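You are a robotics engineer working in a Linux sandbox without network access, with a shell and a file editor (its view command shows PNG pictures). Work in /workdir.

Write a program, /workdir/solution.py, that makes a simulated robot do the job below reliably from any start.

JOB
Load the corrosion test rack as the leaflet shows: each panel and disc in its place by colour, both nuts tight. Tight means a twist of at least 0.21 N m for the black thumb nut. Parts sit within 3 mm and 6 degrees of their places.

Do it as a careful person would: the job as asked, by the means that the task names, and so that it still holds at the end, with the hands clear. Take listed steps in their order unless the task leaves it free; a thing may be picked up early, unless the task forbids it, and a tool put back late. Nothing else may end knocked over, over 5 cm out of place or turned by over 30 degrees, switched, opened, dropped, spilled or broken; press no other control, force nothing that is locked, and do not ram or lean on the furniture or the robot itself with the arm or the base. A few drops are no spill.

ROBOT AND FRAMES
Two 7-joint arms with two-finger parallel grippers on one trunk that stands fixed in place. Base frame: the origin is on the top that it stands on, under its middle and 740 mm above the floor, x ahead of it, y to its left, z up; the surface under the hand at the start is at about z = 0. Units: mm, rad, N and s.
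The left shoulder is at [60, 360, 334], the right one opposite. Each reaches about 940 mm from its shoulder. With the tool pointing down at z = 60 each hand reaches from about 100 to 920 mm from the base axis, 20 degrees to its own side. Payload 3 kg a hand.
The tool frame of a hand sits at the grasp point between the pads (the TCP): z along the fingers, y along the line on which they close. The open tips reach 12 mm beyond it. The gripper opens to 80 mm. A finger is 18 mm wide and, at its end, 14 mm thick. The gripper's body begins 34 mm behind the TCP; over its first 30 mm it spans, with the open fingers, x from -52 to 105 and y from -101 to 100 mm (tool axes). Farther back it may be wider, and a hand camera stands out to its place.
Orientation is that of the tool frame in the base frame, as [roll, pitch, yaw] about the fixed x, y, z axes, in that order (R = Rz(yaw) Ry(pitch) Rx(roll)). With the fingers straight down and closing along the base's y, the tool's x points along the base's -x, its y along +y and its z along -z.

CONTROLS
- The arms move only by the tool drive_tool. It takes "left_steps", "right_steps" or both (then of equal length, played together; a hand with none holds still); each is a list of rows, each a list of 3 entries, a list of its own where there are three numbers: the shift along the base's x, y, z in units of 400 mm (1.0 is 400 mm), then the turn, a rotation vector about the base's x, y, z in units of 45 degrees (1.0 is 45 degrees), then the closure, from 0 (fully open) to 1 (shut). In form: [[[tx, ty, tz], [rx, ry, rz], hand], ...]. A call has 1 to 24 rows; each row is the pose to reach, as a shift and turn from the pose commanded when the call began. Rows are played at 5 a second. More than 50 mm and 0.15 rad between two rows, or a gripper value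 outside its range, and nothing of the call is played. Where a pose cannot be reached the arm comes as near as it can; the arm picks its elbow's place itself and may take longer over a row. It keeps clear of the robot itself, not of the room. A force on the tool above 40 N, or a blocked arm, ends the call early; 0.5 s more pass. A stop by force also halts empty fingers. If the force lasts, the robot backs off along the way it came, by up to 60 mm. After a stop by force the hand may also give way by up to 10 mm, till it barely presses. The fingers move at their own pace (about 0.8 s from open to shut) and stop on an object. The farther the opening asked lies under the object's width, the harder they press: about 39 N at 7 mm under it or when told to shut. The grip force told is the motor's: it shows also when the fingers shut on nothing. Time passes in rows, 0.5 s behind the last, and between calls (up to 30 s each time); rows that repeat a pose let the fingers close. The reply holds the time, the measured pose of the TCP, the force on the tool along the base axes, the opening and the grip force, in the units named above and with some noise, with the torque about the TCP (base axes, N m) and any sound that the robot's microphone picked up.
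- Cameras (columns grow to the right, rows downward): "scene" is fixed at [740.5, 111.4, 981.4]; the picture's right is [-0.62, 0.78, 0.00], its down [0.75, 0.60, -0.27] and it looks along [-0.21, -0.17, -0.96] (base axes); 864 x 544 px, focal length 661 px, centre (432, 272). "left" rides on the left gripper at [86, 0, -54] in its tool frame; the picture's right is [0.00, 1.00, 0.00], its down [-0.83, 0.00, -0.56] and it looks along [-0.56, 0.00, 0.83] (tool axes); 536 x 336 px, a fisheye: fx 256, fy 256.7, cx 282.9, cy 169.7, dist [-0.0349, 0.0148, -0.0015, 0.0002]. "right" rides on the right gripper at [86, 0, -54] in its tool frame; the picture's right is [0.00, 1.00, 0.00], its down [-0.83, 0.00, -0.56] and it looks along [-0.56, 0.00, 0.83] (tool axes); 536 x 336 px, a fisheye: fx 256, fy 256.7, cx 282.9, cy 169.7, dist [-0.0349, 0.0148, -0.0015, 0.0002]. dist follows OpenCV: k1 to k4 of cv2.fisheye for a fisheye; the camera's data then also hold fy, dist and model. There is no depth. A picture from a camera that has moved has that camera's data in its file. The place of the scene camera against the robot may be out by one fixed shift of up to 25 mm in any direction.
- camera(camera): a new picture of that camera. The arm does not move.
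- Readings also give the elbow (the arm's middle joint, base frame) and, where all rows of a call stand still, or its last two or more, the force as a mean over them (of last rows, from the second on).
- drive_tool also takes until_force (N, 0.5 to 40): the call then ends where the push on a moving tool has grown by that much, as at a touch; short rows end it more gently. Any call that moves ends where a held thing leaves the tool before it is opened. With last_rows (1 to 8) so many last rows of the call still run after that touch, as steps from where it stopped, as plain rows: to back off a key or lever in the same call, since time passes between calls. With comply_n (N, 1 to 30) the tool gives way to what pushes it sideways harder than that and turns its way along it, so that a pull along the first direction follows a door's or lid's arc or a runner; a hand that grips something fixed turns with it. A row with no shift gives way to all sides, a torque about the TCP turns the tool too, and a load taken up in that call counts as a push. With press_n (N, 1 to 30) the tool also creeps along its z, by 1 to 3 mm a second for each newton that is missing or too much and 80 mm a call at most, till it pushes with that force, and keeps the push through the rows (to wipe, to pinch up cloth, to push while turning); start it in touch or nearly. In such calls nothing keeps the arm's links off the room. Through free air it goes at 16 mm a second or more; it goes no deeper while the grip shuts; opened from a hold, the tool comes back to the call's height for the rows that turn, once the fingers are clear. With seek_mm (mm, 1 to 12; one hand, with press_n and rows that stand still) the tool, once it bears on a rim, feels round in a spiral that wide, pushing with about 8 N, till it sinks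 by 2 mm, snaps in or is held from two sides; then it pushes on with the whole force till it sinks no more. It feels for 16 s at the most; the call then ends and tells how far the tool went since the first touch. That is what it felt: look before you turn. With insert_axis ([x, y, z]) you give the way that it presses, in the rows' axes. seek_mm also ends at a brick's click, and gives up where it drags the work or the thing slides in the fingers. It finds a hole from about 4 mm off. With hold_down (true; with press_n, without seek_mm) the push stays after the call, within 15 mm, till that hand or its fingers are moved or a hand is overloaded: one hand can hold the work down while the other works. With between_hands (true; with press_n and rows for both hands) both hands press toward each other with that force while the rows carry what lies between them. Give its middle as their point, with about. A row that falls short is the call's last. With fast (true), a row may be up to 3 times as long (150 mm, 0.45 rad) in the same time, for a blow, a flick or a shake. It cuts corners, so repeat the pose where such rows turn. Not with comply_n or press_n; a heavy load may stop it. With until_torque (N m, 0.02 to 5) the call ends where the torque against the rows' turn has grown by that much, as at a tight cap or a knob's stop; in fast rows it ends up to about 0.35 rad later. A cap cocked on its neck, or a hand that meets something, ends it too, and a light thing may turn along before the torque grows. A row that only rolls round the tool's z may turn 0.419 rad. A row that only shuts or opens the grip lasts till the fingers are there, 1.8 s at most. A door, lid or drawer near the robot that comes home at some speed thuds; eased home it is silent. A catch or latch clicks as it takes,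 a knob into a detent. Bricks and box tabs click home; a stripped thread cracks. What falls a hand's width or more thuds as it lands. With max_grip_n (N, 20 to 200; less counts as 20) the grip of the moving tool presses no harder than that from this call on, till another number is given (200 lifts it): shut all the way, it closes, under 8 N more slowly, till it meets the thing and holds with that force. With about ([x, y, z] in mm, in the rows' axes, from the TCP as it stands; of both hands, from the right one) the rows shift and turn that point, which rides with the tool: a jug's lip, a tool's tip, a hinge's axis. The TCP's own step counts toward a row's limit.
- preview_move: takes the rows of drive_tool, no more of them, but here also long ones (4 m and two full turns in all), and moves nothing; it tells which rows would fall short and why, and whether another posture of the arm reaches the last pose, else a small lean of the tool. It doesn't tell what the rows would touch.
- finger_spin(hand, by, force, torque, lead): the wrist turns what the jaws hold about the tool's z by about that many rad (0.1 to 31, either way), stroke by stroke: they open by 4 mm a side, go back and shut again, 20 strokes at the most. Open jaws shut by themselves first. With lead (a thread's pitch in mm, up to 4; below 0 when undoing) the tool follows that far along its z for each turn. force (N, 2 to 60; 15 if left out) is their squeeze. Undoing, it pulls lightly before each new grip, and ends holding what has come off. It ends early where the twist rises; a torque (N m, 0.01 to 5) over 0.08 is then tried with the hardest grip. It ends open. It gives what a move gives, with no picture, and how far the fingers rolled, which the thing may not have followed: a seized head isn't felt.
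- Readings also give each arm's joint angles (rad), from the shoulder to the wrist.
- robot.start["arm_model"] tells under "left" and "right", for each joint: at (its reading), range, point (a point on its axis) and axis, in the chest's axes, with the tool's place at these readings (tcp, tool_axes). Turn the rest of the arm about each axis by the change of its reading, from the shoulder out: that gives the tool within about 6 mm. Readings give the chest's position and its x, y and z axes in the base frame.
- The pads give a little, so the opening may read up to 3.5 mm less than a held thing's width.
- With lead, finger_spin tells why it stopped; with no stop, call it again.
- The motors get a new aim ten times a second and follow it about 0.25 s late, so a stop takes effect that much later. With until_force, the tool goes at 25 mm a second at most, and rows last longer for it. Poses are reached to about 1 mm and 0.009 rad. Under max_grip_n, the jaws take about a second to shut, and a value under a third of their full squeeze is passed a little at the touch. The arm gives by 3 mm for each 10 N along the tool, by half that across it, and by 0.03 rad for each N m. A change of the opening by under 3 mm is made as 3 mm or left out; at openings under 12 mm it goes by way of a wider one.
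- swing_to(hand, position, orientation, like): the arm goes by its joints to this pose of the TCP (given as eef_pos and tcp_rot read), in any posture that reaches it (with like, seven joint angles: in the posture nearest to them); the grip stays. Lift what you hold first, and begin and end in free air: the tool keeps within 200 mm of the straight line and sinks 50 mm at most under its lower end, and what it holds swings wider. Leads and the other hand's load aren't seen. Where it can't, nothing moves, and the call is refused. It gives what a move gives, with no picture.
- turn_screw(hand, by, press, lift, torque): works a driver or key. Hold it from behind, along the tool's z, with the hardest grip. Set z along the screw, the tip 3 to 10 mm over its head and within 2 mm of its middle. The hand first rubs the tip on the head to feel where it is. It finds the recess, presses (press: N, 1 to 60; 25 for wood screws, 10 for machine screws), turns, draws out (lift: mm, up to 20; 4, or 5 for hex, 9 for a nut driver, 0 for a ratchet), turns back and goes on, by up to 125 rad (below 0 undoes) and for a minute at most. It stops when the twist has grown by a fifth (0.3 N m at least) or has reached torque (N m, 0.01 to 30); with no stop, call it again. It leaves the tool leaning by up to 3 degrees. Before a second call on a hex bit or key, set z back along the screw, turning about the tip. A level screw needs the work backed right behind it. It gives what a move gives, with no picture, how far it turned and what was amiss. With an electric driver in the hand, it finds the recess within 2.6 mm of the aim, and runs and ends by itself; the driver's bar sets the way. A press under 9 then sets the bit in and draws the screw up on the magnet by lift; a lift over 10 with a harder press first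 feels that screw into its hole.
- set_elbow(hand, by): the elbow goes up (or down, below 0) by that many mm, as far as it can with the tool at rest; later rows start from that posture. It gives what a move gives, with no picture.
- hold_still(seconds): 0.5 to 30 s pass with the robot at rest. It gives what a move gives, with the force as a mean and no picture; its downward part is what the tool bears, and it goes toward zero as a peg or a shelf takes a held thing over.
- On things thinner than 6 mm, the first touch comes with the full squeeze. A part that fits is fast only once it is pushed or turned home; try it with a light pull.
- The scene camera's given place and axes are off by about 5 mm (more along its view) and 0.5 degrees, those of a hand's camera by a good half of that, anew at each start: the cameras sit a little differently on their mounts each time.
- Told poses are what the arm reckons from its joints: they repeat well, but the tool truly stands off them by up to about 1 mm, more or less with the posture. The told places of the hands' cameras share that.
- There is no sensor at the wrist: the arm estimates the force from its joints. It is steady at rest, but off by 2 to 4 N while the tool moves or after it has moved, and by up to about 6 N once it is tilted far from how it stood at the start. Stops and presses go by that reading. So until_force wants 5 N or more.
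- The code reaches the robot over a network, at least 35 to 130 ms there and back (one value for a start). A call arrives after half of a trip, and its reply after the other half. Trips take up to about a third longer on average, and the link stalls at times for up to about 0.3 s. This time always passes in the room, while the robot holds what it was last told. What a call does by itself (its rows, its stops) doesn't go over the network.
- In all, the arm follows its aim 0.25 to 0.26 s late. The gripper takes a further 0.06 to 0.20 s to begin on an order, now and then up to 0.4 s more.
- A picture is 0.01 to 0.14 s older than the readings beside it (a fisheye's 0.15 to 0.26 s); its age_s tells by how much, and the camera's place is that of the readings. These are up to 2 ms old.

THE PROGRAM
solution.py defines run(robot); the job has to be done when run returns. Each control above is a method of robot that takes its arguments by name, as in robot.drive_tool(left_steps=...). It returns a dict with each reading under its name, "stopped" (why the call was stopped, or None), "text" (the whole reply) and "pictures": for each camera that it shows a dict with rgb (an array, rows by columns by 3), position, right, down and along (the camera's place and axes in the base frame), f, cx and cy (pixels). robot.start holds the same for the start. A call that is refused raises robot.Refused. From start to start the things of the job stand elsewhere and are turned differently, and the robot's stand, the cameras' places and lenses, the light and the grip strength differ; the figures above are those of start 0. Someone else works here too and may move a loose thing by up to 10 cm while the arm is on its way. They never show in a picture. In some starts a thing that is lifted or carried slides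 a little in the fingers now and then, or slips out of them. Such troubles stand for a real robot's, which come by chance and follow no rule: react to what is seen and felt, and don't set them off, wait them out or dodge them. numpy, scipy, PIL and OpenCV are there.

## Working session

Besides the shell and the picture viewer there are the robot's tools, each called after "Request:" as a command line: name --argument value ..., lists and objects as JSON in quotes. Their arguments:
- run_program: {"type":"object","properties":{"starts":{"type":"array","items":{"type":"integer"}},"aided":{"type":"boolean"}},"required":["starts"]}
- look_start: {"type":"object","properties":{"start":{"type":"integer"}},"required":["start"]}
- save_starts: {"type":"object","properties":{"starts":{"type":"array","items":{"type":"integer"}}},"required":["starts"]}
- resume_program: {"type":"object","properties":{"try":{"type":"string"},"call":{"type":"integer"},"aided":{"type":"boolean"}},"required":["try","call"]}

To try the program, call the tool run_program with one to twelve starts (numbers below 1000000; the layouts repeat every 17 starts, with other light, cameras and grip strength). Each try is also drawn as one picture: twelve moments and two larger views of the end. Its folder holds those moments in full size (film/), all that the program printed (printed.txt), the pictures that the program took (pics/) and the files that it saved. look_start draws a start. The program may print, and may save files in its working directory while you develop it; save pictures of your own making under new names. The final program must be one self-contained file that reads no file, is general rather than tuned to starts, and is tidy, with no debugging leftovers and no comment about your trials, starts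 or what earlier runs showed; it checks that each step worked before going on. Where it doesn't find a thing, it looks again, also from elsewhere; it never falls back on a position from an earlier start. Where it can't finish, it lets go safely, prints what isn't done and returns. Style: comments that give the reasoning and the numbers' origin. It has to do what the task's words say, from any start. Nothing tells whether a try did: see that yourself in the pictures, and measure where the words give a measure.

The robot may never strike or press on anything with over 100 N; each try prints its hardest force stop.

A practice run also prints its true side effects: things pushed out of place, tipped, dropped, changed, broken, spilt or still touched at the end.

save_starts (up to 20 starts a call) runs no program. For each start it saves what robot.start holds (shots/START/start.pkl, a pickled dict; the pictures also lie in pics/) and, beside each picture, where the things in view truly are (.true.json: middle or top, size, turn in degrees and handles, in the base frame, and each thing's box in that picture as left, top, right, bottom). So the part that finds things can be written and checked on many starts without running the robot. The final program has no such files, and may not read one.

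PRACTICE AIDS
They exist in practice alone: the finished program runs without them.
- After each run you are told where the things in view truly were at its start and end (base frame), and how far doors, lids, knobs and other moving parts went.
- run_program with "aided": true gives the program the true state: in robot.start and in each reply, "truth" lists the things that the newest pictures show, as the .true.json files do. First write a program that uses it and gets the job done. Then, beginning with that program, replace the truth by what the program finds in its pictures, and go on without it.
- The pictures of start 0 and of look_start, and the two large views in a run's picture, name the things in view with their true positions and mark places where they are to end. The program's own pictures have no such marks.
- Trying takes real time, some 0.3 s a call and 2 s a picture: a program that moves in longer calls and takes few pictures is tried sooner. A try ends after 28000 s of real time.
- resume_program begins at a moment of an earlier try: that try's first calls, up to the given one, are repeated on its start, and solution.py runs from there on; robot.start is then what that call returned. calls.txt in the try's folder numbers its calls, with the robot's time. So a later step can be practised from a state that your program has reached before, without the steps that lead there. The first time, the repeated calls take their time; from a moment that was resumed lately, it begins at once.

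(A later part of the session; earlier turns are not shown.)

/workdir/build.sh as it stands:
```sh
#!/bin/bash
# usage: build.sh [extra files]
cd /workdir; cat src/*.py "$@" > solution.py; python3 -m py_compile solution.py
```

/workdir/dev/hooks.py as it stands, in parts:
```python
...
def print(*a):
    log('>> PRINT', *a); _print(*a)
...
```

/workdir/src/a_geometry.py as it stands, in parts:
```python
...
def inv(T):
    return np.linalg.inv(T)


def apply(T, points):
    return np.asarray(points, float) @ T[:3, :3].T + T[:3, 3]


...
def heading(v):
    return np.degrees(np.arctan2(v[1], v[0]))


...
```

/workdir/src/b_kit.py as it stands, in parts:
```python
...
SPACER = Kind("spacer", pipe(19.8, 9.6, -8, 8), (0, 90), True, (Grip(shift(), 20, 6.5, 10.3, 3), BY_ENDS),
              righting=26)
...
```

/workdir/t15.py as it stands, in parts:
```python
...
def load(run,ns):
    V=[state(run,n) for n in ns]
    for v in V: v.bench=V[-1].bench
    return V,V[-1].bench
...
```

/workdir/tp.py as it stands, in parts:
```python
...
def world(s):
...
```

```bash
cd /workdir && cat > t19.py <<'E'
from tp import *
job=world(16); b=job.bench
for p in b.loose:
    if p.kind is SPACER: print(apply(inv(b.mat.pose),p.place).round(1), round(p.tilt), round(heading(p.axis)))
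for f in glob.glob('shots/16/pics/*scene.true.json'):
    for t in json.load(open(f))['things']:
        if 'spacer' in t['name']: print({k:t[k] for k in t if k!='box'})
E
python3 t19.py; grep -h ">> find white spacer\|PICKED.*spacer\|find white tube" runs/023_start101/log.txt | head -20; grep -h ">> find white tube" runs/02[0-3]_*/log.txt | head -40
```

```text
[  26.3 -441.     8. ] 0 0
[ 109.  -129.2   16. ] 0 0
[  90.6 -272.    16. ] 0 0
[ 139.4 -195.    16. ] 0 0
[-183.7 -120.7    9. ] 90 39
[  53.1 -226.1   16. ] 0 0
{'name': 'nylon spacer', 'centre': [654.0, -148.0, 16.0], 'size': [20.0, 20.0, 16.0], 'yaw': -14.0, 'tilt': 0, 'foot_top_z': [8.0, 24.0]}
{'name': 'nylon spacer', 'centre': [412.0, -241.0, 9.0], 'size': [20.0, 20.0, 16.0], 'yaw': -51.0, 'tilt': 90, 'foot_top_z': [-4.0, 22.0]}
{'name': 'nylon spacer', 'centre': [693.0, -65.0, 16.0], 'size': [20.0, 20.0, 16.0], 'yaw': 123.0, 'tilt': 0, 'foot_top_z': [8.0, 24.0]}
{'name': 'nylon spacer', 'centre': [713.0, -154.0, 16.0], 'size': [20.0, 20.0, 16.0], 'yaw': 137.0, 'tilt': 0, 'foot_top_z': [8.0, 24.0]}
{'name': 'nylon spacer', 'centre': [625.0, -40.0, 16.0], 'size': [20.0, 20.0, 16.0], 'yaw': 22.0, 'tilt': 0, 'foot_top_z': [8.0, 24.0]}
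{'name': 'nylon spacer', 'centre': [787.0, -319.0, 8.0], 'size': [20.0, 20.0, 16.0], 'yaw': -92.0, 'tilt': 0, 'foot_top_z': [0.0, 16.0]}
>> find white tube 20s 0.66 [284, 299, 53] t0
>> find white tube 3s 0.70 [283, 297, 53] t0
>> find white spacer 10s 0.70 [625, -40, 17] t0; 0.69 [654, -149, 16] t0; 0.67 [693, -66, 17] t0; 0.66 [712, -155, 16] t0; 0.56 [787, -319, 8] t0; 0.36 [409, -241, 8] t0; 0.30 [794, -154, 18] t90
>> find white spacer 0s 0.68 [411, -241, 10] t90
>> PICKED 2s white spacer [411.4 -241.0 9.7] z[0.77 0.64 -0.00] h-141.9 right stage 114.9673191021753 held [0.2 -0.0 7.3] z[-0.92 0.00 -0.38] h-179.8
>> find white spacer 0s 0.60 [527, 74, 18] t90
>> PICKED 0s white spacer [786.8 -319.4 7.9] z[-0.00 0.00 1.00] h1.1 right stage None held [0.0 0.0 6.2] z[-0.00 -0.00 -1.00] h-179.9
>> PICKED 0s white spacer [712.3 -155.4 16.5] z[0.00 0.00 1.00] h-7.0 right stage None held [0.1 -0.0 6.7] z[-0.00 0.00 -1.00] h-179.9
>> PICKED 0s white spacer [692.8 -66.0 16.5] z[0.00 -0.00 1.00] h-6.6 right stage None held [0.3 -0.0 6.8] z[0.00 0.00 -1.00] h179.9
>> PICKED 0s white spacer [653.6 -148.7 16.4] z[-0.00 0.00 1.00] h-7.5 right stage None held [0.5 0.0 6.5] z[0.00 -0.00 -1.00] h179.9
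>> PICKED 0s white spacer [624.9 -40.4 16.7] z[0.00 -0.00 1.00] h-8.7 right stage None held [0.6 -0.0 6.2] z[-0.00 0.00 -1.00] h180.0
>> PICKED 1s white spacer [527.2 73.8 17.7] z[-0.03 1.00 -0.00] h-88.3 left stage 79.82640470029457 held [0.5 0.0 7.4] z[0.87 -0.00 -0.50] h179.9
>> find white spacer 0s 0.70 [658, -51, 16] t0
>> PICKED 0s white spacer [658.0 -51.2 15.8] z[0.00 0.00 1.00] h6.2 right stage None held [0.1 0.0 6.5] z[-0.00 -0.00 -1.00] h-179.9
>> find white tube 17s 0.66 [623, 280, 53] t0
>> find white tube 2s 0.74 [623, 280, 53] t0
>> find white tube 20s 0.55 [264, 357, 53] t0
>> find white tube 0s 
>> find white tube 2s 
>> find white tube 3s 0.27 [237, 128, 53] t1
>> find white tube 22s 0.55 [265, 357, 53] t1
>> find white tube 0s 
>> find white tube 3s 0.21 [748, -99, 23] t90
>> find white tube 19s 0.58 [264, 357, 53] t1
>> find white tube 0s 
>> find white tube 26s 0.59 [265, 357, 53] t0
>> find white tube 3s 0.68 [264, 356, 53] t0
>> find white tube 23s 0.70 [284, 298, 53] t0
>> find white tube 3s 0.73 [283, 298, 53] t0
>> find white tube 22s 0.67 [378, 242, 54] t0
>> find white tube 3s 0.71 [377, 241, 53] t0
>> find white tube 27s 0.60 [324, 169, 54] t0
>> find white tube 6s 0.53 [324, 169, 54] t0
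>> find white tube 23s 0.62 [277, 348, 53] t0
>> find white tube 3s 0.71 [277, 347, 53] t0
>> find white tube 21s 0.70 [670, 431, 15] t90; 0.42 [670, 417, 45] t0
>> find white tube 1s 0.69 [669, 431, 15] t90
>> find white tube 20s 0.66 [284, 299, 53] t0
>> find white tube 3s 0.70 [283, 297, 53] t0
>> find white tube 21s 0.70 [378, 242, 53] t0
>> find white tube 2s 0.70 [377, 241, 54] t0
>> find white tube 22s 0.72 [613, 161, 53] t0
>> find white tube 2s 0.74 [613, 161, 53] t0
>> find white tube 22s 0.62 [323, 170, 53] t0
>> find white tube 3s 0.74 [322, 170, 53] t0
>> find white tube 20s 0.60 [278, 349, 53] t0
>> find white tube 3s 0.67 [277, 348, 53] t1
>> find white tube 21s 0.59 [372, 247, 54] t1
>> find white tube 2s 0.75 [371, 247, 54] t0
>> find white tube 20s 0.56 [260, 273, 53] t1
>> find white tube 2s 0.70 [257, 272, 53] t0
>> find white tube 18s 0.71 [670, 433, 15] t90; 0.42 [669, 415, 45] t1
>> find white tube 2s 0.71 [670, 434, 15] t89
```

```bash
cd /workdir && ./build.sh dev/log.py dev/hooks.py
```

```text
(no output)
```

Request:
run_program --starts '[106,108,109,110,111,112,114,118]'

```text
start 106: the program ran to its end; ended at 1312 s after 613 calls; force stops 0; side effects: none; picture: runs/026_start106/film.png
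truly, at the start (base frame, mm): steel disc middle [465.0, -346.0, 20.0], turned 90.0 degrees; nylon spacer middle [384.0, -462.0, 8.0], turned 170.0 degrees; copper disc middle [390.0, -412.0, 20.0], turned 90.0 degrees; nylon spacer middle [648.0, -311.0, 16.0], turned 98.0 degrees; brass disc middle [390.0, -280.0, 20.0], turned 90.0 degrees; nylon spacer middle [561.0, -367.0, 16.0], turned 61.0 degrees; steel disc middle [465.0, -412.0, 20.0], turned 90.0 degrees; nylon spacer middle [653.0, -449.0, 16.0], turned 58.0 degrees; copper disc middle [465.0, -280.0, 20.0], turned 90.0 degrees; nylon spacer middle [393.0, -512.0, 8.0], turned 45.0 degrees; brass disc middle [390.0, -346.0, 20.0], turned 90.0 degrees; nylon spacer middle [453.0, -509.0, 8.0], turned 73.0 degrees; red scribed panel middle [385.0, 200.0, 48.0], turned 90.0 degrees; white scribed panel middle [460.0, 115.0, 48.0], turned 90.0 degrees; blue scribed panel middle [385.0, 115.0, 48.0], turned 90.0 degrees; green scribed panel middle [460.0, 200.0, 48.0], turned 90.0 degrees
truly, at the end (base frame, mm): steel disc middle [499.0, -185.0, 40.0], turned 153.0 degrees; nylon spacer middle [499.0, -185.0, 93.0], turned -177.0 degrees; copper disc middle [499.0, -102.0, 40.0], turned 172.0 degrees; brass disc middle [500.0, -102.0, 82.0], turned 163.0 degrees; nylon spacer middle [499.0, -102.0, 93.0], turned 129.0 degrees; steel disc middle [499.0, -102.0, 61.0], turned 166.0 degrees; copper disc middle [499.0, -185.0, 82.0], turned 121.0 degrees; nylon spacer middle [499.0, -102.0, 72.0], turned 118.0 degrees; brass disc middle [499.0, -185.0, 61.0], turned 150.0 degrees; red scribed panel middle [410.0, -186.0, 69.0], turned 90.0 degrees; white scribed panel middle [410.0, -122.0, 69.0],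 turned 90.0 degrees; blue scribed panel middle [410.0, -58.0, 69.0], turned 90.0 degrees; green scribed panel middle [410.0, 7.0, 69.0], turned 90.0 degrees; collector tube middle [499.0, -5.0, 71.0], turned 34.0 degrees; fog funnel middle [498.0, -4.0, 124.0], turned 88.0 degrees; black thumb nut middle [499.0, -185.0, 109.0], turned -3.0 degrees
Trying again: the white spacer on stud 1 isn't home.
Trying again: the white spacer on stud 1 isn't home.

start 108: the program ran to its end; ended at 1442 s after 634 calls; force stops 1, the hardest at 40 N; side effects: none; picture: runs/026_start108/film.png
truly, at the start (base frame, mm): steel disc middle [465.0, -346.0, 20.0], turned 90.0 degrees; nylon spacer middle [638.0, -446.0, 16.0], turned 135.0 degrees; copper disc middle [390.0, -412.0, 20.0], turned 90.0 degrees; nylon spacer middle [622.0, -385.0, 16.0], turned 64.0 degrees; brass disc middle [390.0, -280.0, 20.0], turned 90.0 degrees; nylon spacer middle [630.0, -316.0, 16.0], turned -145.0 degrees; steel disc middle [465.0, -412.0, 20.0], turned 90.0 degrees; nylon spacer middle [412.0, -518.0, 8.0], turned -106.0 degrees; copper disc middle [465.0, -280.0, 20.0], turned 90.0 degrees; nylon spacer middle [643.0, -242.0, 16.0], turned 102.0 degrees; brass disc middle [390.0, -346.0, 20.0], turned 90.0 degrees; nylon spacer middle [553.0, -463.0, 8.0], turned 163.0 degrees; red scribed panel middle [385.0, 200.0, 48.0], turned 90.0 degrees; white scribed panel middle [460.0, 115.0, 48.0], turned 90.0 degrees; blue scribed panel middle [385.0, 115.0, 48.0], turned 90.0 degrees; green scribed panel middle [460.0, 200.0, 48.0], turned 90.0 degrees
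truly, at the end (base frame, mm): steel disc middle [499.0, -184.0, 40.0], turned 154.0 degrees; copper disc middle [499.0, -102.0, 40.0], turned 175.0 degrees; nylon spacer middle [499.0, -102.0, 93.0], turned 9.0 degrees; brass disc middle [499.0, -101.0, 82.0], turned 133.0 degrees; nylon spacer middle [499.0, -102.0, 51.0], turned -78.0 degrees; steel disc middle [499.0, -102.0, 61.0], turned 164.0 degrees; copper disc middle [499.0, -184.0, 82.0], turned 121.0 degrees; nylon spacer middle [499.0, -185.0, 93.0], turned 160.0 degrees; brass disc middle [499.0, -184.0, 61.0], turned 150.0 degrees; nylon spacer middle [499.0, -101.0, 72.0], turned -86.0 degrees; red scribed panel middle [410.0, -186.0, 69.0], turned 90.0 degrees; white scribed panel middle [410.0, -121.0, 69.0], turned 90.0 degrees; blue scribed panel middle [410.0, -58.0, 69.0], turned 90.0 degrees; green scribed panel middle [410.0, 7.0, 69.0], turned 90.0 degrees; collector tube middle [499.0, -5.0, 71.0], turned 140.0 degrees; fog funnel middle [499.0, -4.0, 124.0], turned 68.0 degrees
Trying again: the white spacer slipped out of the fingers.
Trying again: the white spacer slipped out of the fingers.
Trying again: the white spacer on stud 2 isn't home.

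start 109: the program ran to its end; ended at 1314 s after 641 calls; force stops 1, the hardest at 40 N; side effects: none; picture: runs/026_start109/film.png
truly, at the start (base frame, mm): steel disc middle [573.0, -199.0, 20.0], turned 135.0 degrees; nylon spacer middle [746.0, -73.0, 8.0], turned -136.0 degrees; copper disc middle [567.0, -298.0, 20.0], turned 135.0 degrees; nylon spacer middle [723.0, -217.0, 8.0], turned -169.0 degrees; brass disc middle [474.0, -205.0, 20.0], turned 135.0 degrees; nylon spacer middle [615.0, -324.0, 8.0], turned -21.0 degrees; steel disc middle [620.0, -245.0, 20.0], turned 135.0 degrees; nylon spacer middle [703.0, -57.0, 16.0], turned -24.0 degrees; copper disc middle [527.0, -152.0, 20.0], turned 135.0 degrees; nylon spacer middle [644.0, -101.0, 16.0], turned -81.0 degrees; brass disc middle [520.0, -252.0, 20.0], turned 135.0 degrees; nylon spacer middle [679.0, -3.0, 9.0], turned -35.0 degrees; red scribed panel middle [131.0, 131.0, 48.0], turned 135.0 degrees; white scribed panel middle [244.0, 124.0, 48.0], turned 135.0 degrees; blue scribed panel middle [191.0, 71.0, 48.0], turned 135.0 degrees; green scribed panel middle [184.0, 184.0, 48.0], turned 135.0 degrees
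truly, at the end (base frame, mm): steel disc middle [485.0, -58.0, 40.0], turned -178.0 degrees; nylon spacer middle [425.0, 0.0, 51.0], turned -68.0 degrees; copper disc middle [485.0, -58.0, 82.0], turned 176.0 degrees; nylon spacer middle [485.0, -57.0, 72.0], turned 169.0 degrees; brass disc middle [485.0, -58.0, 61.0], turned 171.0 degrees; nylon spacer middle [425.0, 0.0, 72.0], turned -50.0 degrees; steel disc middle [425.0, 0.0, 61.0], turned -154.0 degrees; nylon spacer middle [485.0, -58.0, 51.0], turned 6.0 degrees; copper disc middle [426.0, 0.0, 40.0], turned 151.0 degrees; nylon spacer middle [485.0, -58.0, 93.0], turned -17.0 degrees; brass disc middle [425.0, 0.0, 82.0], turned 153.0 degrees; nylon spacer middle [425.0, 0.0, 93.0], turned -14.0 degrees; red scribed panel middle [424.0, -123.0, 69.0], turned 136.0 degrees; white scribed panel middle [377.0, -78.0, 69.0], turned 136.0 degrees; blue scribed panel middle [332.0, -34.0, 69.0], turned 136.0 degrees; green scribed panel middle [285.0, 11.0, 69.0], turned 136.0 degrees

start 110: the program ran to its end; ended at 1540 s after 638 calls; force stops 0; side effects: none; picture: runs/026_start110/film.png
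truly, at the start (base frame, mm): steel disc middle [573.0, -199.0, 20.0], turned 135.0 degrees; nylon spacer middle [739.0, -290.0, 8.0], turned -59.0 degrees; copper disc middle [567.0, -298.0, 20.0], turned 135.0 degrees; nylon spacer middle [567.0, -372.0, 8.0], turned -128.0 degrees; brass disc middle [474.0, -205.0, 20.0], turned 135.0 degrees; nylon spacer middle [649.0, -286.0, 8.0], turned 144.0 degrees; steel disc middle [620.0, -245.0, 20.0], turned 135.0 degrees; nylon spacer middle [735.0, -103.0, 16.0], turned 57.0 degrees; copper disc middle [527.0, -152.0, 20.0], turned 135.0 degrees; nylon spacer middle [598.0, -87.0, 16.0], turned 108.0 degrees; brass disc middle [520.0, -252.0, 20.0], turned 135.0 degrees; nylon spacer middle [669.0, 5.0, 8.0], turned 17.0 degrees; red scribed panel middle [131.0, 131.0, 48.0], turned 135.0 degrees; white scribed panel middle [244.0, 124.0, 48.0], turned 135.0 degrees; blue scribed panel middle [191.0, 71.0, 48.0], turned 135.0 degrees; green scribed panel middle [184.0, 184.0, 48.0], turned 135.0 degrees
truly, at the end (base frame, mm): steel disc middle [483.0, -61.0, 40.0], turned -174.0 degrees; nylon spacer middle [484.0, -61.0, 72.0], turned 2.0 degrees; copper disc middle [425.0, -2.0, 40.0], turned -155.0 degrees; nylon spacer middle [425.0, -2.0, 51.0], turned -68.0 degrees; brass disc middle [425.0, -1.0, 82.0], turned 180.0 degrees; nylon spacer middle [425.0, -1.0, 72.0], turned -147.0 degrees; steel disc middle [425.0, -1.0, 61.0], turned -151.0 degrees; nylon spacer middle [484.0, -61.0, 51.0], turned 97.0 degrees; copper disc middle [483.0, -61.0, 82.0], turned 134.0 degrees; nylon spacer middle [483.0, -61.0, 93.0], turned 97.0 degrees; brass disc middle [484.0, -61.0, 61.0], turned -180.0 degrees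; nylon spacer middle [426.0, -2.0, 93.0], turned 20.0 degrees; red scribed panel middle [421.0, -124.0, 69.0], turned 135.0 degrees; white scribed panel middle [376.0, -79.0, 69.0], turned 135.0 degrees; blue scribed panel middle [331.0, -34.0, 69.0], turned 135.0 degrees; green scribed panel middle [286.0, 12.0, 69.0], turned 135.0 degrees
Trying again: the white spacer on stud 2 isn't home.

start 111: the program ran to its end; ended at 1412 s after 640 calls; force stops 0; side effects: none; picture: runs/026_start111/film.png
truly, at the start (base frame, mm): steel disc middle [573.0, -199.0, 20.0], turned 135.0 degrees; nylon spacer middle [710.0, -146.0, 16.0], turned 44.0 degrees; copper disc middle [567.0, -298.0, 20.0], turned 135.0 degrees; nylon spacer middle [761.0, -212.0, 8.0], turned 77.0 degrees; brass disc middle [474.0, -205.0, 20.0], turned 135.0 degrees; nylon spacer middle [745.0, -118.0, 16.0], turned 79.0 degrees; steel disc middle [620.0, -245.0, 20.0], turned 135.0 degrees; nylon spacer middle [569.0, -371.0, 8.0], turned -25.0 degrees; copper disc middle [527.0, -152.0, 20.0], turned 135.0 degrees; nylon spacer middle [705.0, -199.0, 16.0], turned 48.0 degrees; brass disc middle [520.0, -252.0, 20.0], turned 135.0 degrees; nylon spacer middle [673.0, -295.0, 8.0], turned 8.0 degrees; red scribed panel middle [131.0, 131.0, 48.0], turned 135.0 degrees; white scribed panel middle [244.0, 124.0, 48.0], turned 135.0 degrees; blue scribed panel middle [191.0, 71.0, 48.0], turned 135.0 degrees; green scribed panel middle [184.0, 184.0, 48.0], turned 135.0 degrees
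truly, at the end (base frame, mm): steel disc middle [481.0, -60.0, 40.0], turned -164.0 degrees; nylon spacer middle [423.0, -1.0, 93.0], turned 112.0 degrees; copper disc middle [423.0, -2.0, 40.0], turned 179.0 degrees; nylon spacer middle [423.0, -1.0, 72.0], turned 153.0 degrees; brass disc middle [423.0, -1.0, 82.0], turned -164.0 degrees; nylon spacer middle [481.0, -60.0, 51.0], turned 162.0 degrees; steel disc middle [422.0, -1.0, 61.0], turned -151.0 degrees; nylon spacer middle [422.0, -1.0, 51.0], turned -22.0 degrees; copper disc middle [481.0, -60.0, 82.0], turned 149.0 degrees; nylon spacer middle [481.0, -60.0, 93.0], turned 111.0 degrees; brass disc middle [482.0, -60.0, 61.0], turned -165.0 degrees; nylon spacer middle [481.0, -60.0, 72.0], turned 66.0 degrees; red scribed panel middle [419.0, -124.0, 69.0], turned 135.0 degrees; white scribed panel middle [374.0, -79.0, 69.0], turned 135.0 degrees; blue scribed panel middle [328.0, -34.0, 69.0], turned 135.0 degrees; green scribed panel middle [283.0, 11.0, 69.0], turned 135.0 degrees

start 112: the program ran to its end; ended at 1351 s after 622 calls; force stops 0; side effects: none; picture: runs/026_start112/film.png
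truly, at the start (base frame, mm): steel disc middle [465.0, -346.0, 20.0], turned 90.0 degrees; nylon spacer middle [551.0, -517.0, 8.0], turned -84.0 degrees; copper disc middle [390.0, -412.0, 20.0], turned 90.0 degrees; nylon spacer middle [653.0, -223.0, 16.0], turned -92.0 degrees; brass disc middle [390.0, -280.0, 20.0], turned 90.0 degrees; nylon spacer middle [659.0, -332.0, 16.0], turned 156.0 degrees; steel disc middle [465.0, -412.0, 20.0], turned 90.0 degrees; nylon spacer middle [617.0, -221.0, 16.0], turned -98.0 degrees; copper disc middle [465.0, -280.0, 20.0], turned 90.0 degrees; nylon spacer middle [504.0, -530.0, 8.0], turned 150.0 degrees; brass disc middle [390.0, -346.0, 20.0], turned 90.0 degrees; nylon spacer middle [655.0, -399.0, 16.0], turned 68.0 degrees; red scribed panel middle [385.0, 200.0, 48.0], turned 90.0 degrees; white scribed panel middle [460.0, 115.0, 48.0], turned 90.0 degrees; blue scribed panel middle [385.0, 115.0, 48.0], turned 90.0 degrees; green scribed panel middle [460.0, 200.0, 48.0], turned 90.0 degrees
truly, at the end (base frame, mm): steel disc middle [499.0, -186.0, 40.0], turned 151.0 degrees; nylon spacer middle [500.0, -102.0, 72.0], turned 14.0 degrees; copper disc middle [500.0, -103.0, 40.0], turned 173.0 degrees; nylon spacer middle [500.0, -186.0, 93.0], turned -115.0 degrees; brass disc middle [500.0, -102.0, 82.0], turned 163.0 degrees; steel disc middle [500.0, -103.0, 61.0], turned 169.0 degrees; nylon spacer middle [500.0, -103.0, 93.0], turned -9.0 degrees; copper disc middle [500.0, -186.0, 82.0], turned 119.0 degrees; nylon spacer middle [500.0, -103.0, 51.0], turned -121.0 degrees; brass disc middle [499.0, -186.0, 61.0], turned 148.0 degrees; red scribed panel middle [410.0, -187.0, 69.0], turned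 90.0 degrees; white scribed panel middle [410.0, -123.0, 69.0], turned 90.0 degrees; blue scribed panel middle [411.0, -59.0, 69.0], turned 90.0 degrees; green scribed panel middle [411.0, 6.0, 69.0], turned 90.0 degrees; collector tube middle [500.0, -6.0, 71.0], turned 73.0 degrees; fog funnel middle [500.0, -5.0, 124.0], turned 101.0 degrees

start 114: the program ran to its end; ended at 1410 s after 629 calls; force stops 0; side effects: none; picture: runs/026_start114/film.png
truly, at the start (base frame, mm): steel disc middle [573.0, -199.0, 20.0], turned 135.0 degrees; nylon spacer middle [573.0, -364.0, 8.0], turned 169.0 degrees; copper disc middle [567.0, -298.0, 20.0], turned 135.0 degrees; nylon spacer middle [816.0, -154.0, 8.0], turned -87.0 degrees; brass disc middle [474.0, -205.0, 20.0], turned 135.0 degrees; nylon spacer middle [680.0, -115.0, 16.0], turned 65.0 degrees; steel disc middle [620.0, -245.0, 20.0], turned 135.0 degrees; nylon spacer middle [714.0, -308.0, 8.0], turned 72.0 degrees; copper disc middle [527.0, -152.0, 20.0], turned 135.0 degrees; nylon spacer middle [704.0, -73.0, 16.0], turned -132.0 degrees; brass disc middle [520.0, -252.0, 20.0], turned 135.0 degrees; nylon spacer middle [758.0, -181.0, 8.0], turned -71.0 degrees; red scribed panel middle [131.0, 131.0, 48.0], turned 135.0 degrees; white scribed panel middle [244.0, 124.0, 48.0], turned 135.0 degrees; blue scribed panel middle [191.0, 71.0, 48.0], turned 135.0 degrees; green scribed panel middle [184.0, 184.0, 48.0], turned 135.0 degrees
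truly, at the end (base frame, mm): steel disc middle [485.0, -58.0, 40.0], turned -178.0 degrees; nylon spacer middle [425.0, 0.0, 72.0], turned -158.0 degrees; copper disc middle [425.0, 0.0, 40.0], turned -163.0 degrees; nylon spacer middle [485.0, -58.0, 72.0], turned -34.0 degrees; brass disc middle [425.0, 0.0, 82.0], turned -179.0 degrees; nylon spacer middle [485.0, -58.0, 93.0], turned 142.0 degrees; steel disc middle [425.0, 0.0, 61.0], turned -151.0 degrees; nylon spacer middle [425.0, 0.0, 51.0], turned 158.0 degrees; copper disc middle [485.0, -57.0, 82.0], turned 134.0 degrees; nylon spacer middle [485.0, -58.0, 51.0], turned -94.0 degrees; brass disc middle [484.0, -58.0, 61.0], turned -179.0 degrees; nylon spacer middle [425.0, 0.0, 93.0], turned -65.0 degrees; red scribed panel middle [424.0, -123.0, 69.0], turned 136.0 degrees; white scribed panel middle [378.0, -79.0, 69.0], turned 136.0 degrees; blue scribed panel middle [332.0, -34.0, 69.0], turned 136.0 degrees; green scribed panel middle [286.0, 10.0, 69.0], turned 136.0 degrees
Trying again: the white spacer on stud 1 isn't home.
Trying again: the fingers met something above the white tube.

start 118: the program ran to its end; ended at 1307 s after 583 calls; force stops 0; side effects: none; picture: runs/026_start118/film.png
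truly, at the start (base frame, mm): steel disc middle [609.0, -234.0, 20.0], turned 135.0 degrees; nylon spacer middle [654.0, -148.0, 16.0], turned -14.0 degrees; copper disc middle [602.0, -334.0, 20.0], turned 135.0 degrees; nylon spacer middle [412.0, -241.0, 9.0], turned -51.0 degrees; brass disc middle [509.0, -240.0, 20.0], turned 135.0 degrees; nylon spacer middle [693.0, -65.0, 16.0], turned 123.0 degrees; steel disc middle [655.0, -281.0, 20.0], turned 135.0 degrees; nylon spacer middle [713.0, -154.0, 16.0], turned 137.0 degrees; copper disc middle [562.0, -187.0, 20.0], turned 135.0 degrees; nylon spacer middle [625.0, -40.0, 16.0], turned 22.0 degrees; brass disc middle [556.0, -287.0, 20.0], turned 135.0 degrees; nylon spacer middle [787.0, -319.0, 8.0], turned -92.0 degrees; red scribed panel middle [166.0, 95.0, 48.0], turned 135.0 degrees; white scribed panel middle [279.0, 88.0, 48.0], turned 135.0 degrees; blue scribed panel middle [226.0, 35.0, 48.0], turned 135.0 degrees; green scribed panel middle [219.0, 148.0, 48.0], turned 135.0 degrees
truly, at the end (base frame, mm): steel disc middle [519.0, -97.0, 40.0], turned 174.0 degrees; nylon spacer middle [461.0, -38.0, 72.0], turned 31.0 degrees; copper disc middle [460.0, -38.0, 40.0], turned -180.0 degrees; nylon spacer middle [461.0, -38.0, 93.0], turned 105.0 degrees; brass disc middle [460.0, -38.0, 82.0], turned 168.0 degrees; nylon spacer middle [460.0, -38.0, 51.0], turned 162.0 degrees; steel disc middle [460.0, -38.0, 61.0], turned -144.0 degrees; nylon spacer middle [518.0, -97.0, 72.0], turned -173.0 degrees; copper disc middle [518.0, -97.0, 82.0], turned 133.0 degrees; nylon spacer middle [519.0, -97.0, 93.0], turned 85.0 degrees; brass disc middle [519.0, -98.0, 61.0], turned -170.0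 degrees; red scribed panel middle [455.0, -160.0, 69.0], turned 135.0 degrees; white scribed panel middle [411.0, -115.0, 69.0], turned 135.0 degrees; blue scribed panel middle [366.0, -70.0, 69.0], turned 135.0 degrees; green scribed panel middle [321.0, -24.0, 69.0], turned 135.0 degrees; collector tube middle [392.0, 32.0, 71.0], turned 103.0 degrees
Trying again: the white spacer is no longer where it was.
```

```bash
cd /workdir; for s in 106 108 109 110 111 112 114 118; do echo == $s; grep -h ">> twist\|SEATED.*nut\|SEATED.*tube\|SEATED.*funnel\|PRINT\|raised\|Traceback" runs/026_start$s/log.txt | cut -c1-170; done
```

```text
== 106
>> PRINT Trying again: the white spacer on stud 1 isn't home.
>> PRINT Trying again: the white spacer on stud 1 isn't home.
>> twist 0.43
>> SEATED black nut on stud 1 1 [-0.17  0.09  1.6 ] [-0.35 -0.08  0.  ] 0.72 0.73 True
>> twist 0.35
>> SEATED black nut on stud 2 1 [-0.04 -0.07  1.28] [0.05 0.69 0.  ] 0.68 0.70 True
>> SEATED tube in the socket 1 [-0.91 -0.43  1.11] [-0.51  0.27 -0.  ] 0.80 0.80 True
>> SEATED funnel on the tube 1 [-1.55 -1.15 -2.49] [ 0.09 -0.1  -0.04] 0.72 0.72 True
>> SEATED tube in the socket 2 [-0.74 -0.16  0.14] [ 0.7   0.31 -0.  ] 0.58 0.58 True
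>> SEATED funnel on the tube 2 [-1.99  0.42 -1.28] [ 0.01 -0.15 -0.06] 0.71 0.71 True
== 108
>> PRINT Trying again: the white spacer slipped out of the fingers.
>> set_down raised the white spacer slipped out of the fingers
>> PRINT Trying again: the white spacer slipped out of the fingers.
>> PRINT Trying again: the white spacer on stud 2 isn't home.
>> twist 0.39
>> SEATED black nut on stud 1 1 [-0.19 -0.42  0.71] [-0.13  0.13  0.  ] 0.68 0.69 True
>> twist 0.44
>> SEATED black nut on stud 2 1 [-0.11 -0.62  1.29] [0.05 0.41 0.  ] 0.68 0.67 True
>> SEATED tube in the socket 1 [-0.41 -0.74  0.94] [-0.51  0.15  0.  ] 0.78 0.78 True
>> SEATED funnel on the tube 1 [-0.24 -1.42 -2.74] [ 0.12 -0.21 -0.04] 0.71 0.71 True
>> SEATED tube in the socket 2 [-0.3  -0.99 -0.61] [ 0.18 -0.11  0.  ] 0.51 0.51 True
>> SEATED funnel on the tube 2 [-0.88 -1.36 -0.85] [ 0.21 -0.58 -0.06] 0.68 0.68 True
== 109
>> twist 0.34
>> SEATED black nut on stud 1 1 [-0.92 -0.94  0.23] [ 0.27  0.   -0.  ] 0.66 0.66 True
>> twist 0.32
>> SEATED black nut on stud 2 1 [-1.04 -1.23  0.52] [-0.29 -0.61 -0.  ] 0.62 0.62 True
>> SEATED tube in the socket 1 [-0.34 -0.53  0.73] [0.12 0.08 0.  ] 0.63 0.63 True
>> SEATED funnel on the tube 1 [ 0.02  0.05 -1.87] [-0.47  0.44  0.01] 0.71 0.70 True
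>> SEATED tube in the socket 2 [-0.05 -0.25 -1.45] [0.33 0.06 0.  ] 0.57 0.57 True
>> SEATED funnel on the tube 2 [ 0.85 -0.86 -0.88] [-0.24 -0.48  0.07] 0.71 0.71 True
== 110
>> PRINT Trying again: the white spacer on stud 2 isn't home.
>> twist 0.29
>> SEATED black nut on stud 1 1 [-0.99 -0.68  0.9 ] [ 0.06  0.04 -0.  ] 0.66 0.66 True
>> twist 0.29
>> SEATED black nut on stud 2 1 [-0.81 -0.78  1.68] [-0.28  0.03  0.  ] 0.66 0.66 True
>> SEATED tube in the socket 1 [0.25 0.07 1.16] [-0.39 -0.1   0.  ] 0.77 0.77 True
>> SEATED funnel on the tube 1 [ 0.52  0.87 -1.64] [-0.22  0.07  0.02] 0.69 0.69 True
>> SEATED tube in the socket 2 [ 0.17  1.1  -1.87] [ 0.44 -0.2   0.01] 0.57 0.58 True
>> SEATED funnel on the tube 2 [ 0.73 -0.16 -1.13] [-0.26 -0.08  0.07] 0.72 0.71 True
== 111
>> twist 0.34
>> SEATED black nut on stud 1 1 [-0.88 -0.87  0.83] [-0.16 -0.26 -0.  ] 0.69 0.68 True
>> twist 0.35
>> SEATED black nut on stud 2 1 [-0.27 -0.44  1.06] [-0.54 -0.21  0.  ] 0.67 0.67 True
>> SEATED tube in the socket 1 [ 0.1  -0.62  0.72] [-0.27  0.04  0.  ] 0.74 0.74 True
>> SEATED funnel on the tube 1 [-0.24  0.46 -1.04] [-0.63  0.35  0.01] 0.72 0.72 True
>> SEATED tube in the socket 2 [ 0.65  0.45 -0.24] [1.17 0.28 0.  ] 0.58 0.59 True
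>> SEATED funnel on the tube 2 [ 0.36 -0.45 -0.86] [-0.89  0.33 -0.  ] 0.73 0.73 True
== 112
>> twist 0.3
>> SEATED black nut on stud 1 1 [0.08 0.09 1.01] [ 0.12 -0.22 -0.  ] 0.72 0.73 True
>> twist 0.38
>> SEATED black nut on stud 2 1 [-0.3  -0.46  1.32] [-0.02  0.67  0.  ] 0.72 0.72 True
>> SEATED tube in the socket 1 [ 0.12 -0.39  0.92] [-0.33  0.18 -0.  ] 0.82 0.82 True
>> SEATED funnel on the tube 1 [-1.06 -1.06 -2.42] [ 0.18 -0.16 -0.05] 0.73 0.73 True
>> SEATED tube in the socket 2 [ 0.22 -0.2   0.29] [ 0.86  0.12 -0.  ] 0.48 0.48 True
>> SEATED funnel on the tube 2 [-1.52  0.24 -1.35] [ 0.24 -0.34 -0.1 ] 0.70 0.70 True
== 114
>> PRINT Trying again: the white spacer on stud 1 isn't home.
>> twist 0.35
>> SEATED black nut on stud 1 1 [-0.7  -0.6   0.69] [-0.16 -0.08  0.  ] 0.67 0.66 True
>> twist 0.38
>> SEATED black nut on stud 2 1 [-0.26 -0.34  0.82] [-0.17  0.   -0.  ] 0.66 0.66 True
>> pick raised the fingers met something above the white tube
>> PRINT Trying again: the fingers met something above the white tube.
>> SEATED tube in the socket 1 [-0.06 -0.65  1.18] [ 0.17  0.   -0.  ] 0.63 0.63 True
>> SEATED funnel on the tube 1 [-0.06 -0.39 -2.11] [-0.43  0.42  0.04] 0.70 0.70 True
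>> SEATED tube in the socket 2 [ 0.23  0.04 -1.92] [ 0.68 -0.01  0.  ] 0.50 0.50 True
>> SEATED funnel on the tube 2 [ 0.49 -0.88 -1.58] [-0.29 -0.44  0.07] 0.69 0.70 True
== 118
>> recognise raised the white spacer is no longer where it was
>> pick raised the white spacer is no longer where it was
>> PRINT Trying again: the white spacer is no longer where it was.
>> twist 0.49
>> SEATED black nut on stud 1 1 [-0.37 -0.33  0.75] [ 0.43 -0.43 -0.  ] 0.71 0.72 True
>> twist 0.45
>> SEATED black nut on stud 2 1 [-0.45 -0.55  0.82] [-0.16  0.78  0.  ] 0.65 0.65 True
>> SEATED tube in the socket 1 [-0.4   0.8   0.96] [ 0.   -0.07 -0.  ] 0.66 0.65 True
>> SEATED funnel on the tube 1 [ 0.64  0.02 -2.42] [ 0.43  0.03 -0.08] 0.71 0.72 True
>> SEATED tube in the socket 2 [-0.25  1.53 -1.25] [ 0.55 -0.34  0.  ] 0.23 0.22 True
>> SEATED funnel on the tube 2 [ 0.3   1.77 -1.8 ] [-0.52  0.38  0.02] 0.74 0.75 True
```

View /workdir/runs/026_start106/film.png

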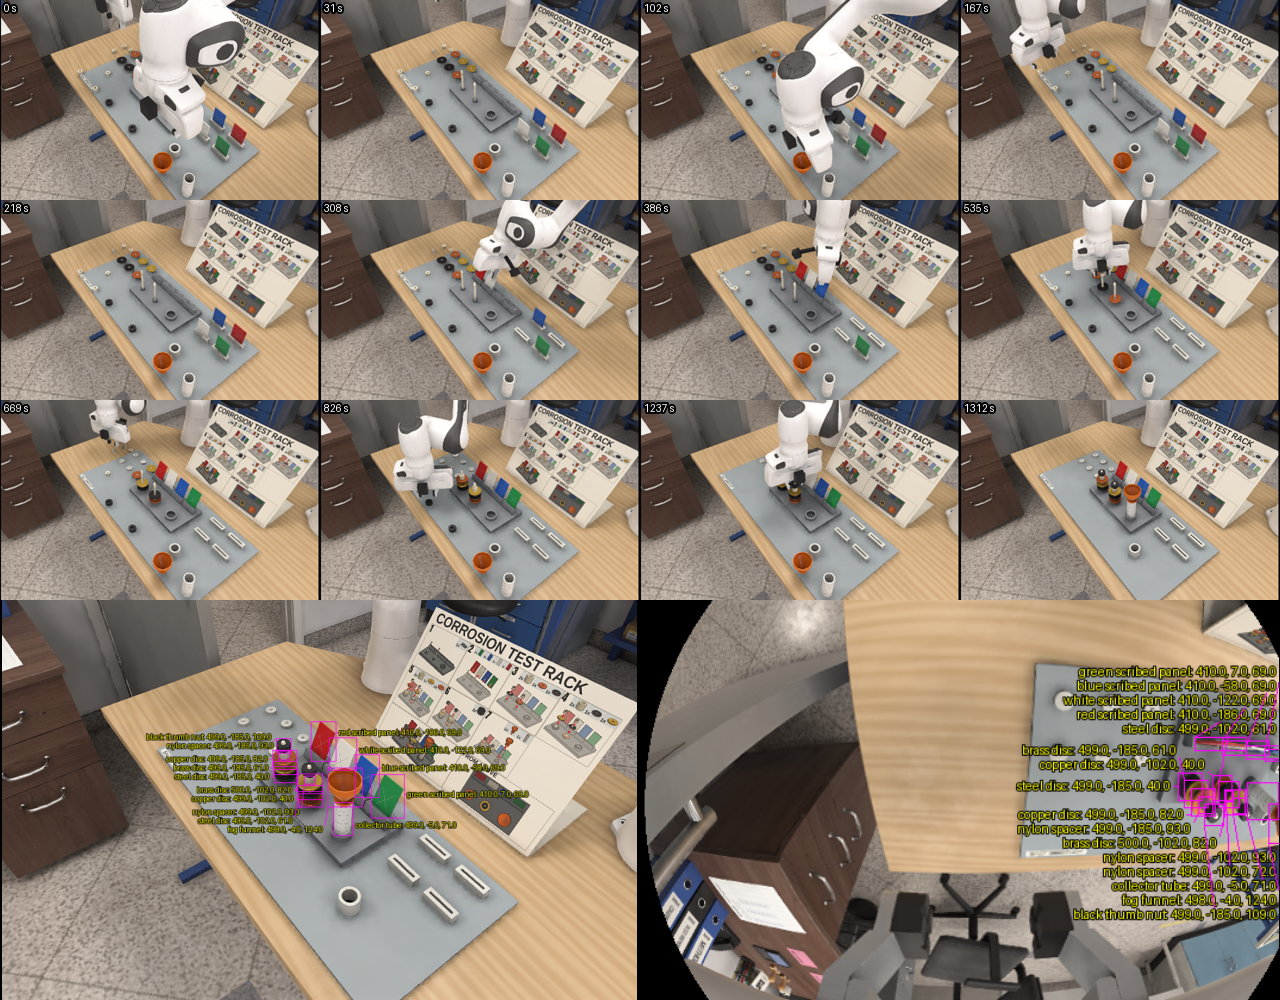

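```bash
cd /workdir && f=runs/026_start106/log.txt; n=$(grep -n "isn't home" $f | head -1 | cut -d: -f1); sed -n "$((n-28)),$((n+45))p" $f | sed 's/ q\[[^]]*\]//' | cut -c1-230
```

```text
#256 t494 drive r n4  p[498.5, -101.7, 131.4] F[-1.3, 0.2, -0.1] T-0.09 gap52.4/0  
#257 camera right
>> SEATED copper disc on stud 2 1 [-0.66  0.56 -0.44] [0.2  1.27 0.01] 0.74 0.74 True
#259 t499 drive r n19  p[653.1, -448.4, 67.7] F[-1.3, -1.6, 1.0] T-0.01 gap33.4/0  
#260 camera right
>> recognise white spacer [653.3 -448.5 15.8] z[0.00 0.00 1.00] h33.5 -> [653.1 -448.3 15.8] z[0.00 0.01 1.00] h38.5 0.53
#261 t500 drive r n2  p[653.2, -448.6, 44.3] F[-1.0, -0.7, 0.7] T0.01 gap33.4/0  
#262 t502 drive r n5 until_force=9 p[653.6, -448.6, 22.0] F[0.2, -1.2, 0.4] T0.01 gap33.4/0  
#263 t502 drive r n1 max_grip_n=200.0 p[653.6, -448.5, 22.1] F[0.2, -1.2, 0.5] T0.0 gap18.2/41  
#264 t504 drive r n4  p[652.9, -447.7, 52.4] F[0.0, -0.5, 0.5] T-0.15 gap18.2/42  
>> PICKED 0s white spacer [653.3 -448.5 15.8] z[0.00 0.00 1.00] h3.5 right stage None held [0.2 0.0 6.3] z[-0.00 -0.00 -1.00] h-179.8
#266 t508 drive r n16  p[500.7, -183.7, 146.2] F[-1.2, -0.5, 1.1] T0.01 gap17.9/41  
#267 camera right
>> sight [-1.0 0.3 6.0] z[-0.01 0.00 -1.00] h-179.8 agree 0.63 0.63 0.62 True rack [464.4 -90.1 0.0] z[0.00 0.00 1.00] h0.4 
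#268 t509 drive r n2  p[500.5, -185.5, 139.0] F[-0.5, 0.1, 1.0] T0.02 gap17.9/41  
#269 t510 drive r n11 until_force=9 p[500.8, -185.8, 134.7] F[-0.6, -0.4, 0.4] T0.03 gap17.9/41 stopped in row 3: TOUCH 
#270 t515 drive r n3 press_n=8 seek_mm=4 insert_axis=[-0.0, -0.0, -1.0] p[499.2, -183.6, 115.1] F[-2.9, 0.1, 1.1] T0.04 gap17.9/42 stopped in row 3: it sank and bears again, or is held from two sides {'the right tool went since th
>> LOWER white spacer on stud 1 True
#271 t517 drive r n1  p[499.2, -183.6, 115.1] F[-2.9, 0.2, 0.8] T0.04 gap25.8/0  
#272 t518 drive r n2  p[499.2, -183.6, 115.1] F[-3.0, 0.2, 0.7] T0.04 gap25.8/0  
#273 t519 drive r n4  p[498.8, -183.9, 159.8] F[-0.8, -0.3, 0.0] T-0.04 gap25.8/0  
#274 camera right
>> SEATED white spacer on stud 1 1 [-5.000e-02  7.300e-01  5.859e+01] [-0.22  0.38  0.  ] 0.00 0.69 False
#276 t523 drive r n18  p[491.2, -186.3, 149.7] F[-0.8, -0.4, -0.9] T-0.14 gap25.8/0  
#277 camera right
#279 t528 drive r n21  p[503.9, -192.0, 149.8] F[-1.2, 1.2, 0.2] T-0.03 gap25.8/0  
#280 camera right
>> SEATED white spacer on stud 1 3 [-0.25  0.65 58.25] [0.11 0.16 0.01] 0.00 0.71 False
>> PRINT Trying again: the white spacer on stud 1 isn't home.
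#282 t532 drive r n15  p[499.5, -183.7, 160.6] F[2.0, 0.4, -1.5] T-0.16 gap33.8/0  
#283 camera right
>> recognise white spacer [499.3 -183.6 109.3] z[0.00 -0.00 1.00] h60.4 -> [498.9 -183.8 109.2] z[0.00 0.00 1.00] h62.7 0.58
#284 t534 drive r n2  p[499.0, -183.5, 137.8] F[-0.4, 1.0, -0.6] T-0.09 gap33.8/0  
#285 t535 drive r n5 until_force=9 p[499.3, -183.7, 115.6] F[-0.1, -0.6, -0.7] T-0.08 gap33.8/0  
#286 t536 drive r n1 max_grip_n=200.0 p[499.3, -183.9, 115.6] F[-0.5, -0.5, -0.7] T-0.11 gap18.2/41  
#287 t538 drive r n4  p[498.8, -183.6, 145.9] F[-0.2, 0.5, -0.3] T-0.02 gap18.2/42  
>> PICKED 0s white spacer [499.3 -183.6 109.3] z[0.00 -0.00 1.00] h0.4 right stage None held [0.1 -0.0 6.4] z[-0.00 0.00 -1.00] h-179.9
#289 t540 drive r n9  p[499.3, -184.3, 146.7] F[-0.7, -0.8, -0.1] T0.06 gap18.2/41  
#290 camera right
>> sight [-1.9 -0.0 7.5] z[0.02 0.00 -1.00] h-179.9 agree 0.61 0.60 0.62 True rack [463.2 -90.0 0.0] z[0.00 0.00 1.00] h1.0 
#291 t541 drive r n2  p[499.7, -186.7, 140.1] F[-1.6, -0.6, 0.5] T0.07 gap18.2/41  
#292 t542 drive r n11 until_force=9 p[500.7, -186.7, 135.5] F[-0.5, -0.6, 1.0] T-0.03 gap17.9/41 stopped in row 3: TOUCH 
#293 t548 drive r n3 press_n=8 seek_mm=4 insert_axis=[-0.0, -0.0, -1.0] p[499.4, -185.0, 115.5] F[-1.2, -0.4, -0.7] T0.07 gap17.9/41 stopped in row 3: it sank and bears again, or is held from two sides {'the right tool went since 
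>> LOWER white spacer on stud 1 True
#294 t549 drive r n1  p[499.4, -185.0, 115.4] F[-1.3, -0.7, -0.9] T0.06 gap25.8/0  
#295 t550 drive r n2  p[499.4, -185.0, 115.4] F[-1.3, -0.7, -1.0] T0.06 gap25.8/0  
#296 t552 drive r n4  p[499.3, -184.6, 160.5] F[0.5, -0.4, -0.5] T-0.11 gap25.8/0  
#297 camera right
>> SEATED white spacer on stud 1 1 [ 0.15 -0.17 57.8 ] [0.74 0.2  0.  ] 0.00 0.74 False
#299 t556 drive r n18  p[491.2, -186.0, 149.9] F[-1.8, -2.0, -0.1] T-0.01 gap25.8/0  
#300 camera right
#302 t561 drive r n21  p[504.0, -191.6, 149.8] F[0.2, -2.0, -0.6] T0.09 gap25.8/0  
#303 camera right
>> SEATED white spacer on stud 1 3 [-2.000e-02 -6.300e-01  5.824e+01] [ 0.37  0.59 -0.01] 0.00 0.72 False
>> PRINT Trying again: the white spacer on stud 1 isn't home.
#305 t564 drive r n12  p[500.2, -185.0, 160.6] F[-0.9, -1.1, 0.9] T0.01 gap33.8/0  
#306 camera right
>> recognise white spacer [499.5 -185.0 109.2] z[0.01 -0.01 1.00] h75.4 -> [499.5 -184.8 109.2] z[0.01 -0.01 1.00] h76.1 0.67
#307 t566 drive r n2  p[499.4, -184.2, 137.5] F[-1.0, 0.2, 0.1] T0.06 gap33.8/0  
#308 t567 drive r n5 until_force=9 p[499.6, -185.3, 116.0] F[0.1, 1.3, -0.1] T0.03 gap33.8/0  
#309 t568 drive r n1 max_grip_n=200.0 p[499.6, -185.3, 116.0] F[0.0, 1.3, 0.0] T0.04 gap19.0/41  
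#310 t570 drive r n4  p[499.6, -184.9, 145.6] F[-1.0, -0.1, -0.7] T-0.12 gap19.0/41  
>> PICKED 0s white spacer [499.5 -185.0 109.2] z[0.01 -0.01 1.00] h0.4 right stage None held [-0.4 0.0 6.8] z[-0.00 -0.00 -1.00] h-179.9
#311 t571 drive r n5  p[499.7, -184.6, 146.7] F[0.7, -0.4, 0.5] T-0.07 gap19.0/41  
#312 camera right
>> sight [-2.5 0.2 7.5] z[0.02 0.00 -1.00] h-179.9 agree 0.60 0.59 0.62 True rack [464.0 -90.0 0.0] z[0.00 0.00 1.00] h0.4 
#313 t572 drive r n2  p[499.6, -187.2, 140.9] F[-0.8, -0.4, 0.4] T-0.05 gap19.0/40  
#314 t574 drive r n12 until_force=9 p[500.6, -187.2, 135.8] F[-0.4, -0.4, 0.7] T-0.07 gap19.0/42 stopped in row 3: TOUCH 
#315 t582 drive r n3 press_n=8 seek_mm=4 insert_axis=[-0.0, -0.0, -1.0] p[499.0, -184.3, 86.8] F[-0.3, -0.3, 1.2] T0.03 gap19.0/41 stopped in row 3: it sank and bears again, or is held from two sides {'the right tool went since th
>> LOWER white spacer on stud 1 True
#316 t583 drive r n1  p[498.9, -184.3, 86.8] F[-0.4, -0.4, 1.0] T0.03 gap27.0/0  
#317 t584 drive r n2  p[498.9, -184.3, 86.8] F[-0.3, -0.2, 1.0] T0.03 gap27.0/0  
#318 t585 drive r n4  p[499.1, -184.9, 131.8] F[-0.5, -0.8, 0.2] T-0.01 gap27.0/0  
#319 camera right
```

```bash
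cd /workdir && for s in 108 109; do f=runs/026_start$s/log.txt; grep -n -i "40 N\|above\|overload" $f | cut -c1-300; done; grep -c "" runs/026_start108/log.txt; cat runs/026_start109/calls.txt | grep -i -n "stop" | head
```

```text
314:#296 t593 drive r n3 press_n=8 seek_mm=4 insert_axis=[-0.0, -0.0, -1.0] p[498.3, -183.8, 107.2] F[0.1, -0.3, 2.1] T0.27 q[-0.4, 0.3, 0.7, 2.4, -0.7, 0.6, -0.9] gap43.8/35 stopped in row 3: the force on the tool passed its limit at 40 N (the readings are from after the stop) {'the right tool went
275:#264 t493 drive r n3 press_n=8 seek_mm=4 insert_axis=[-0.0, -0.0, -1.0] p[482.8, -60.2, 86.8] F[0.0, -0.1, 0.8] T0.24 q[0.3, 0.4, 0.3, 2.3, -0.2, 0.5, -1.3] gap18.2/33 stopped in row 3: the force on the tool passed its limit at 40 N (the readings are from after the stop) {'the right tool went si
707
```

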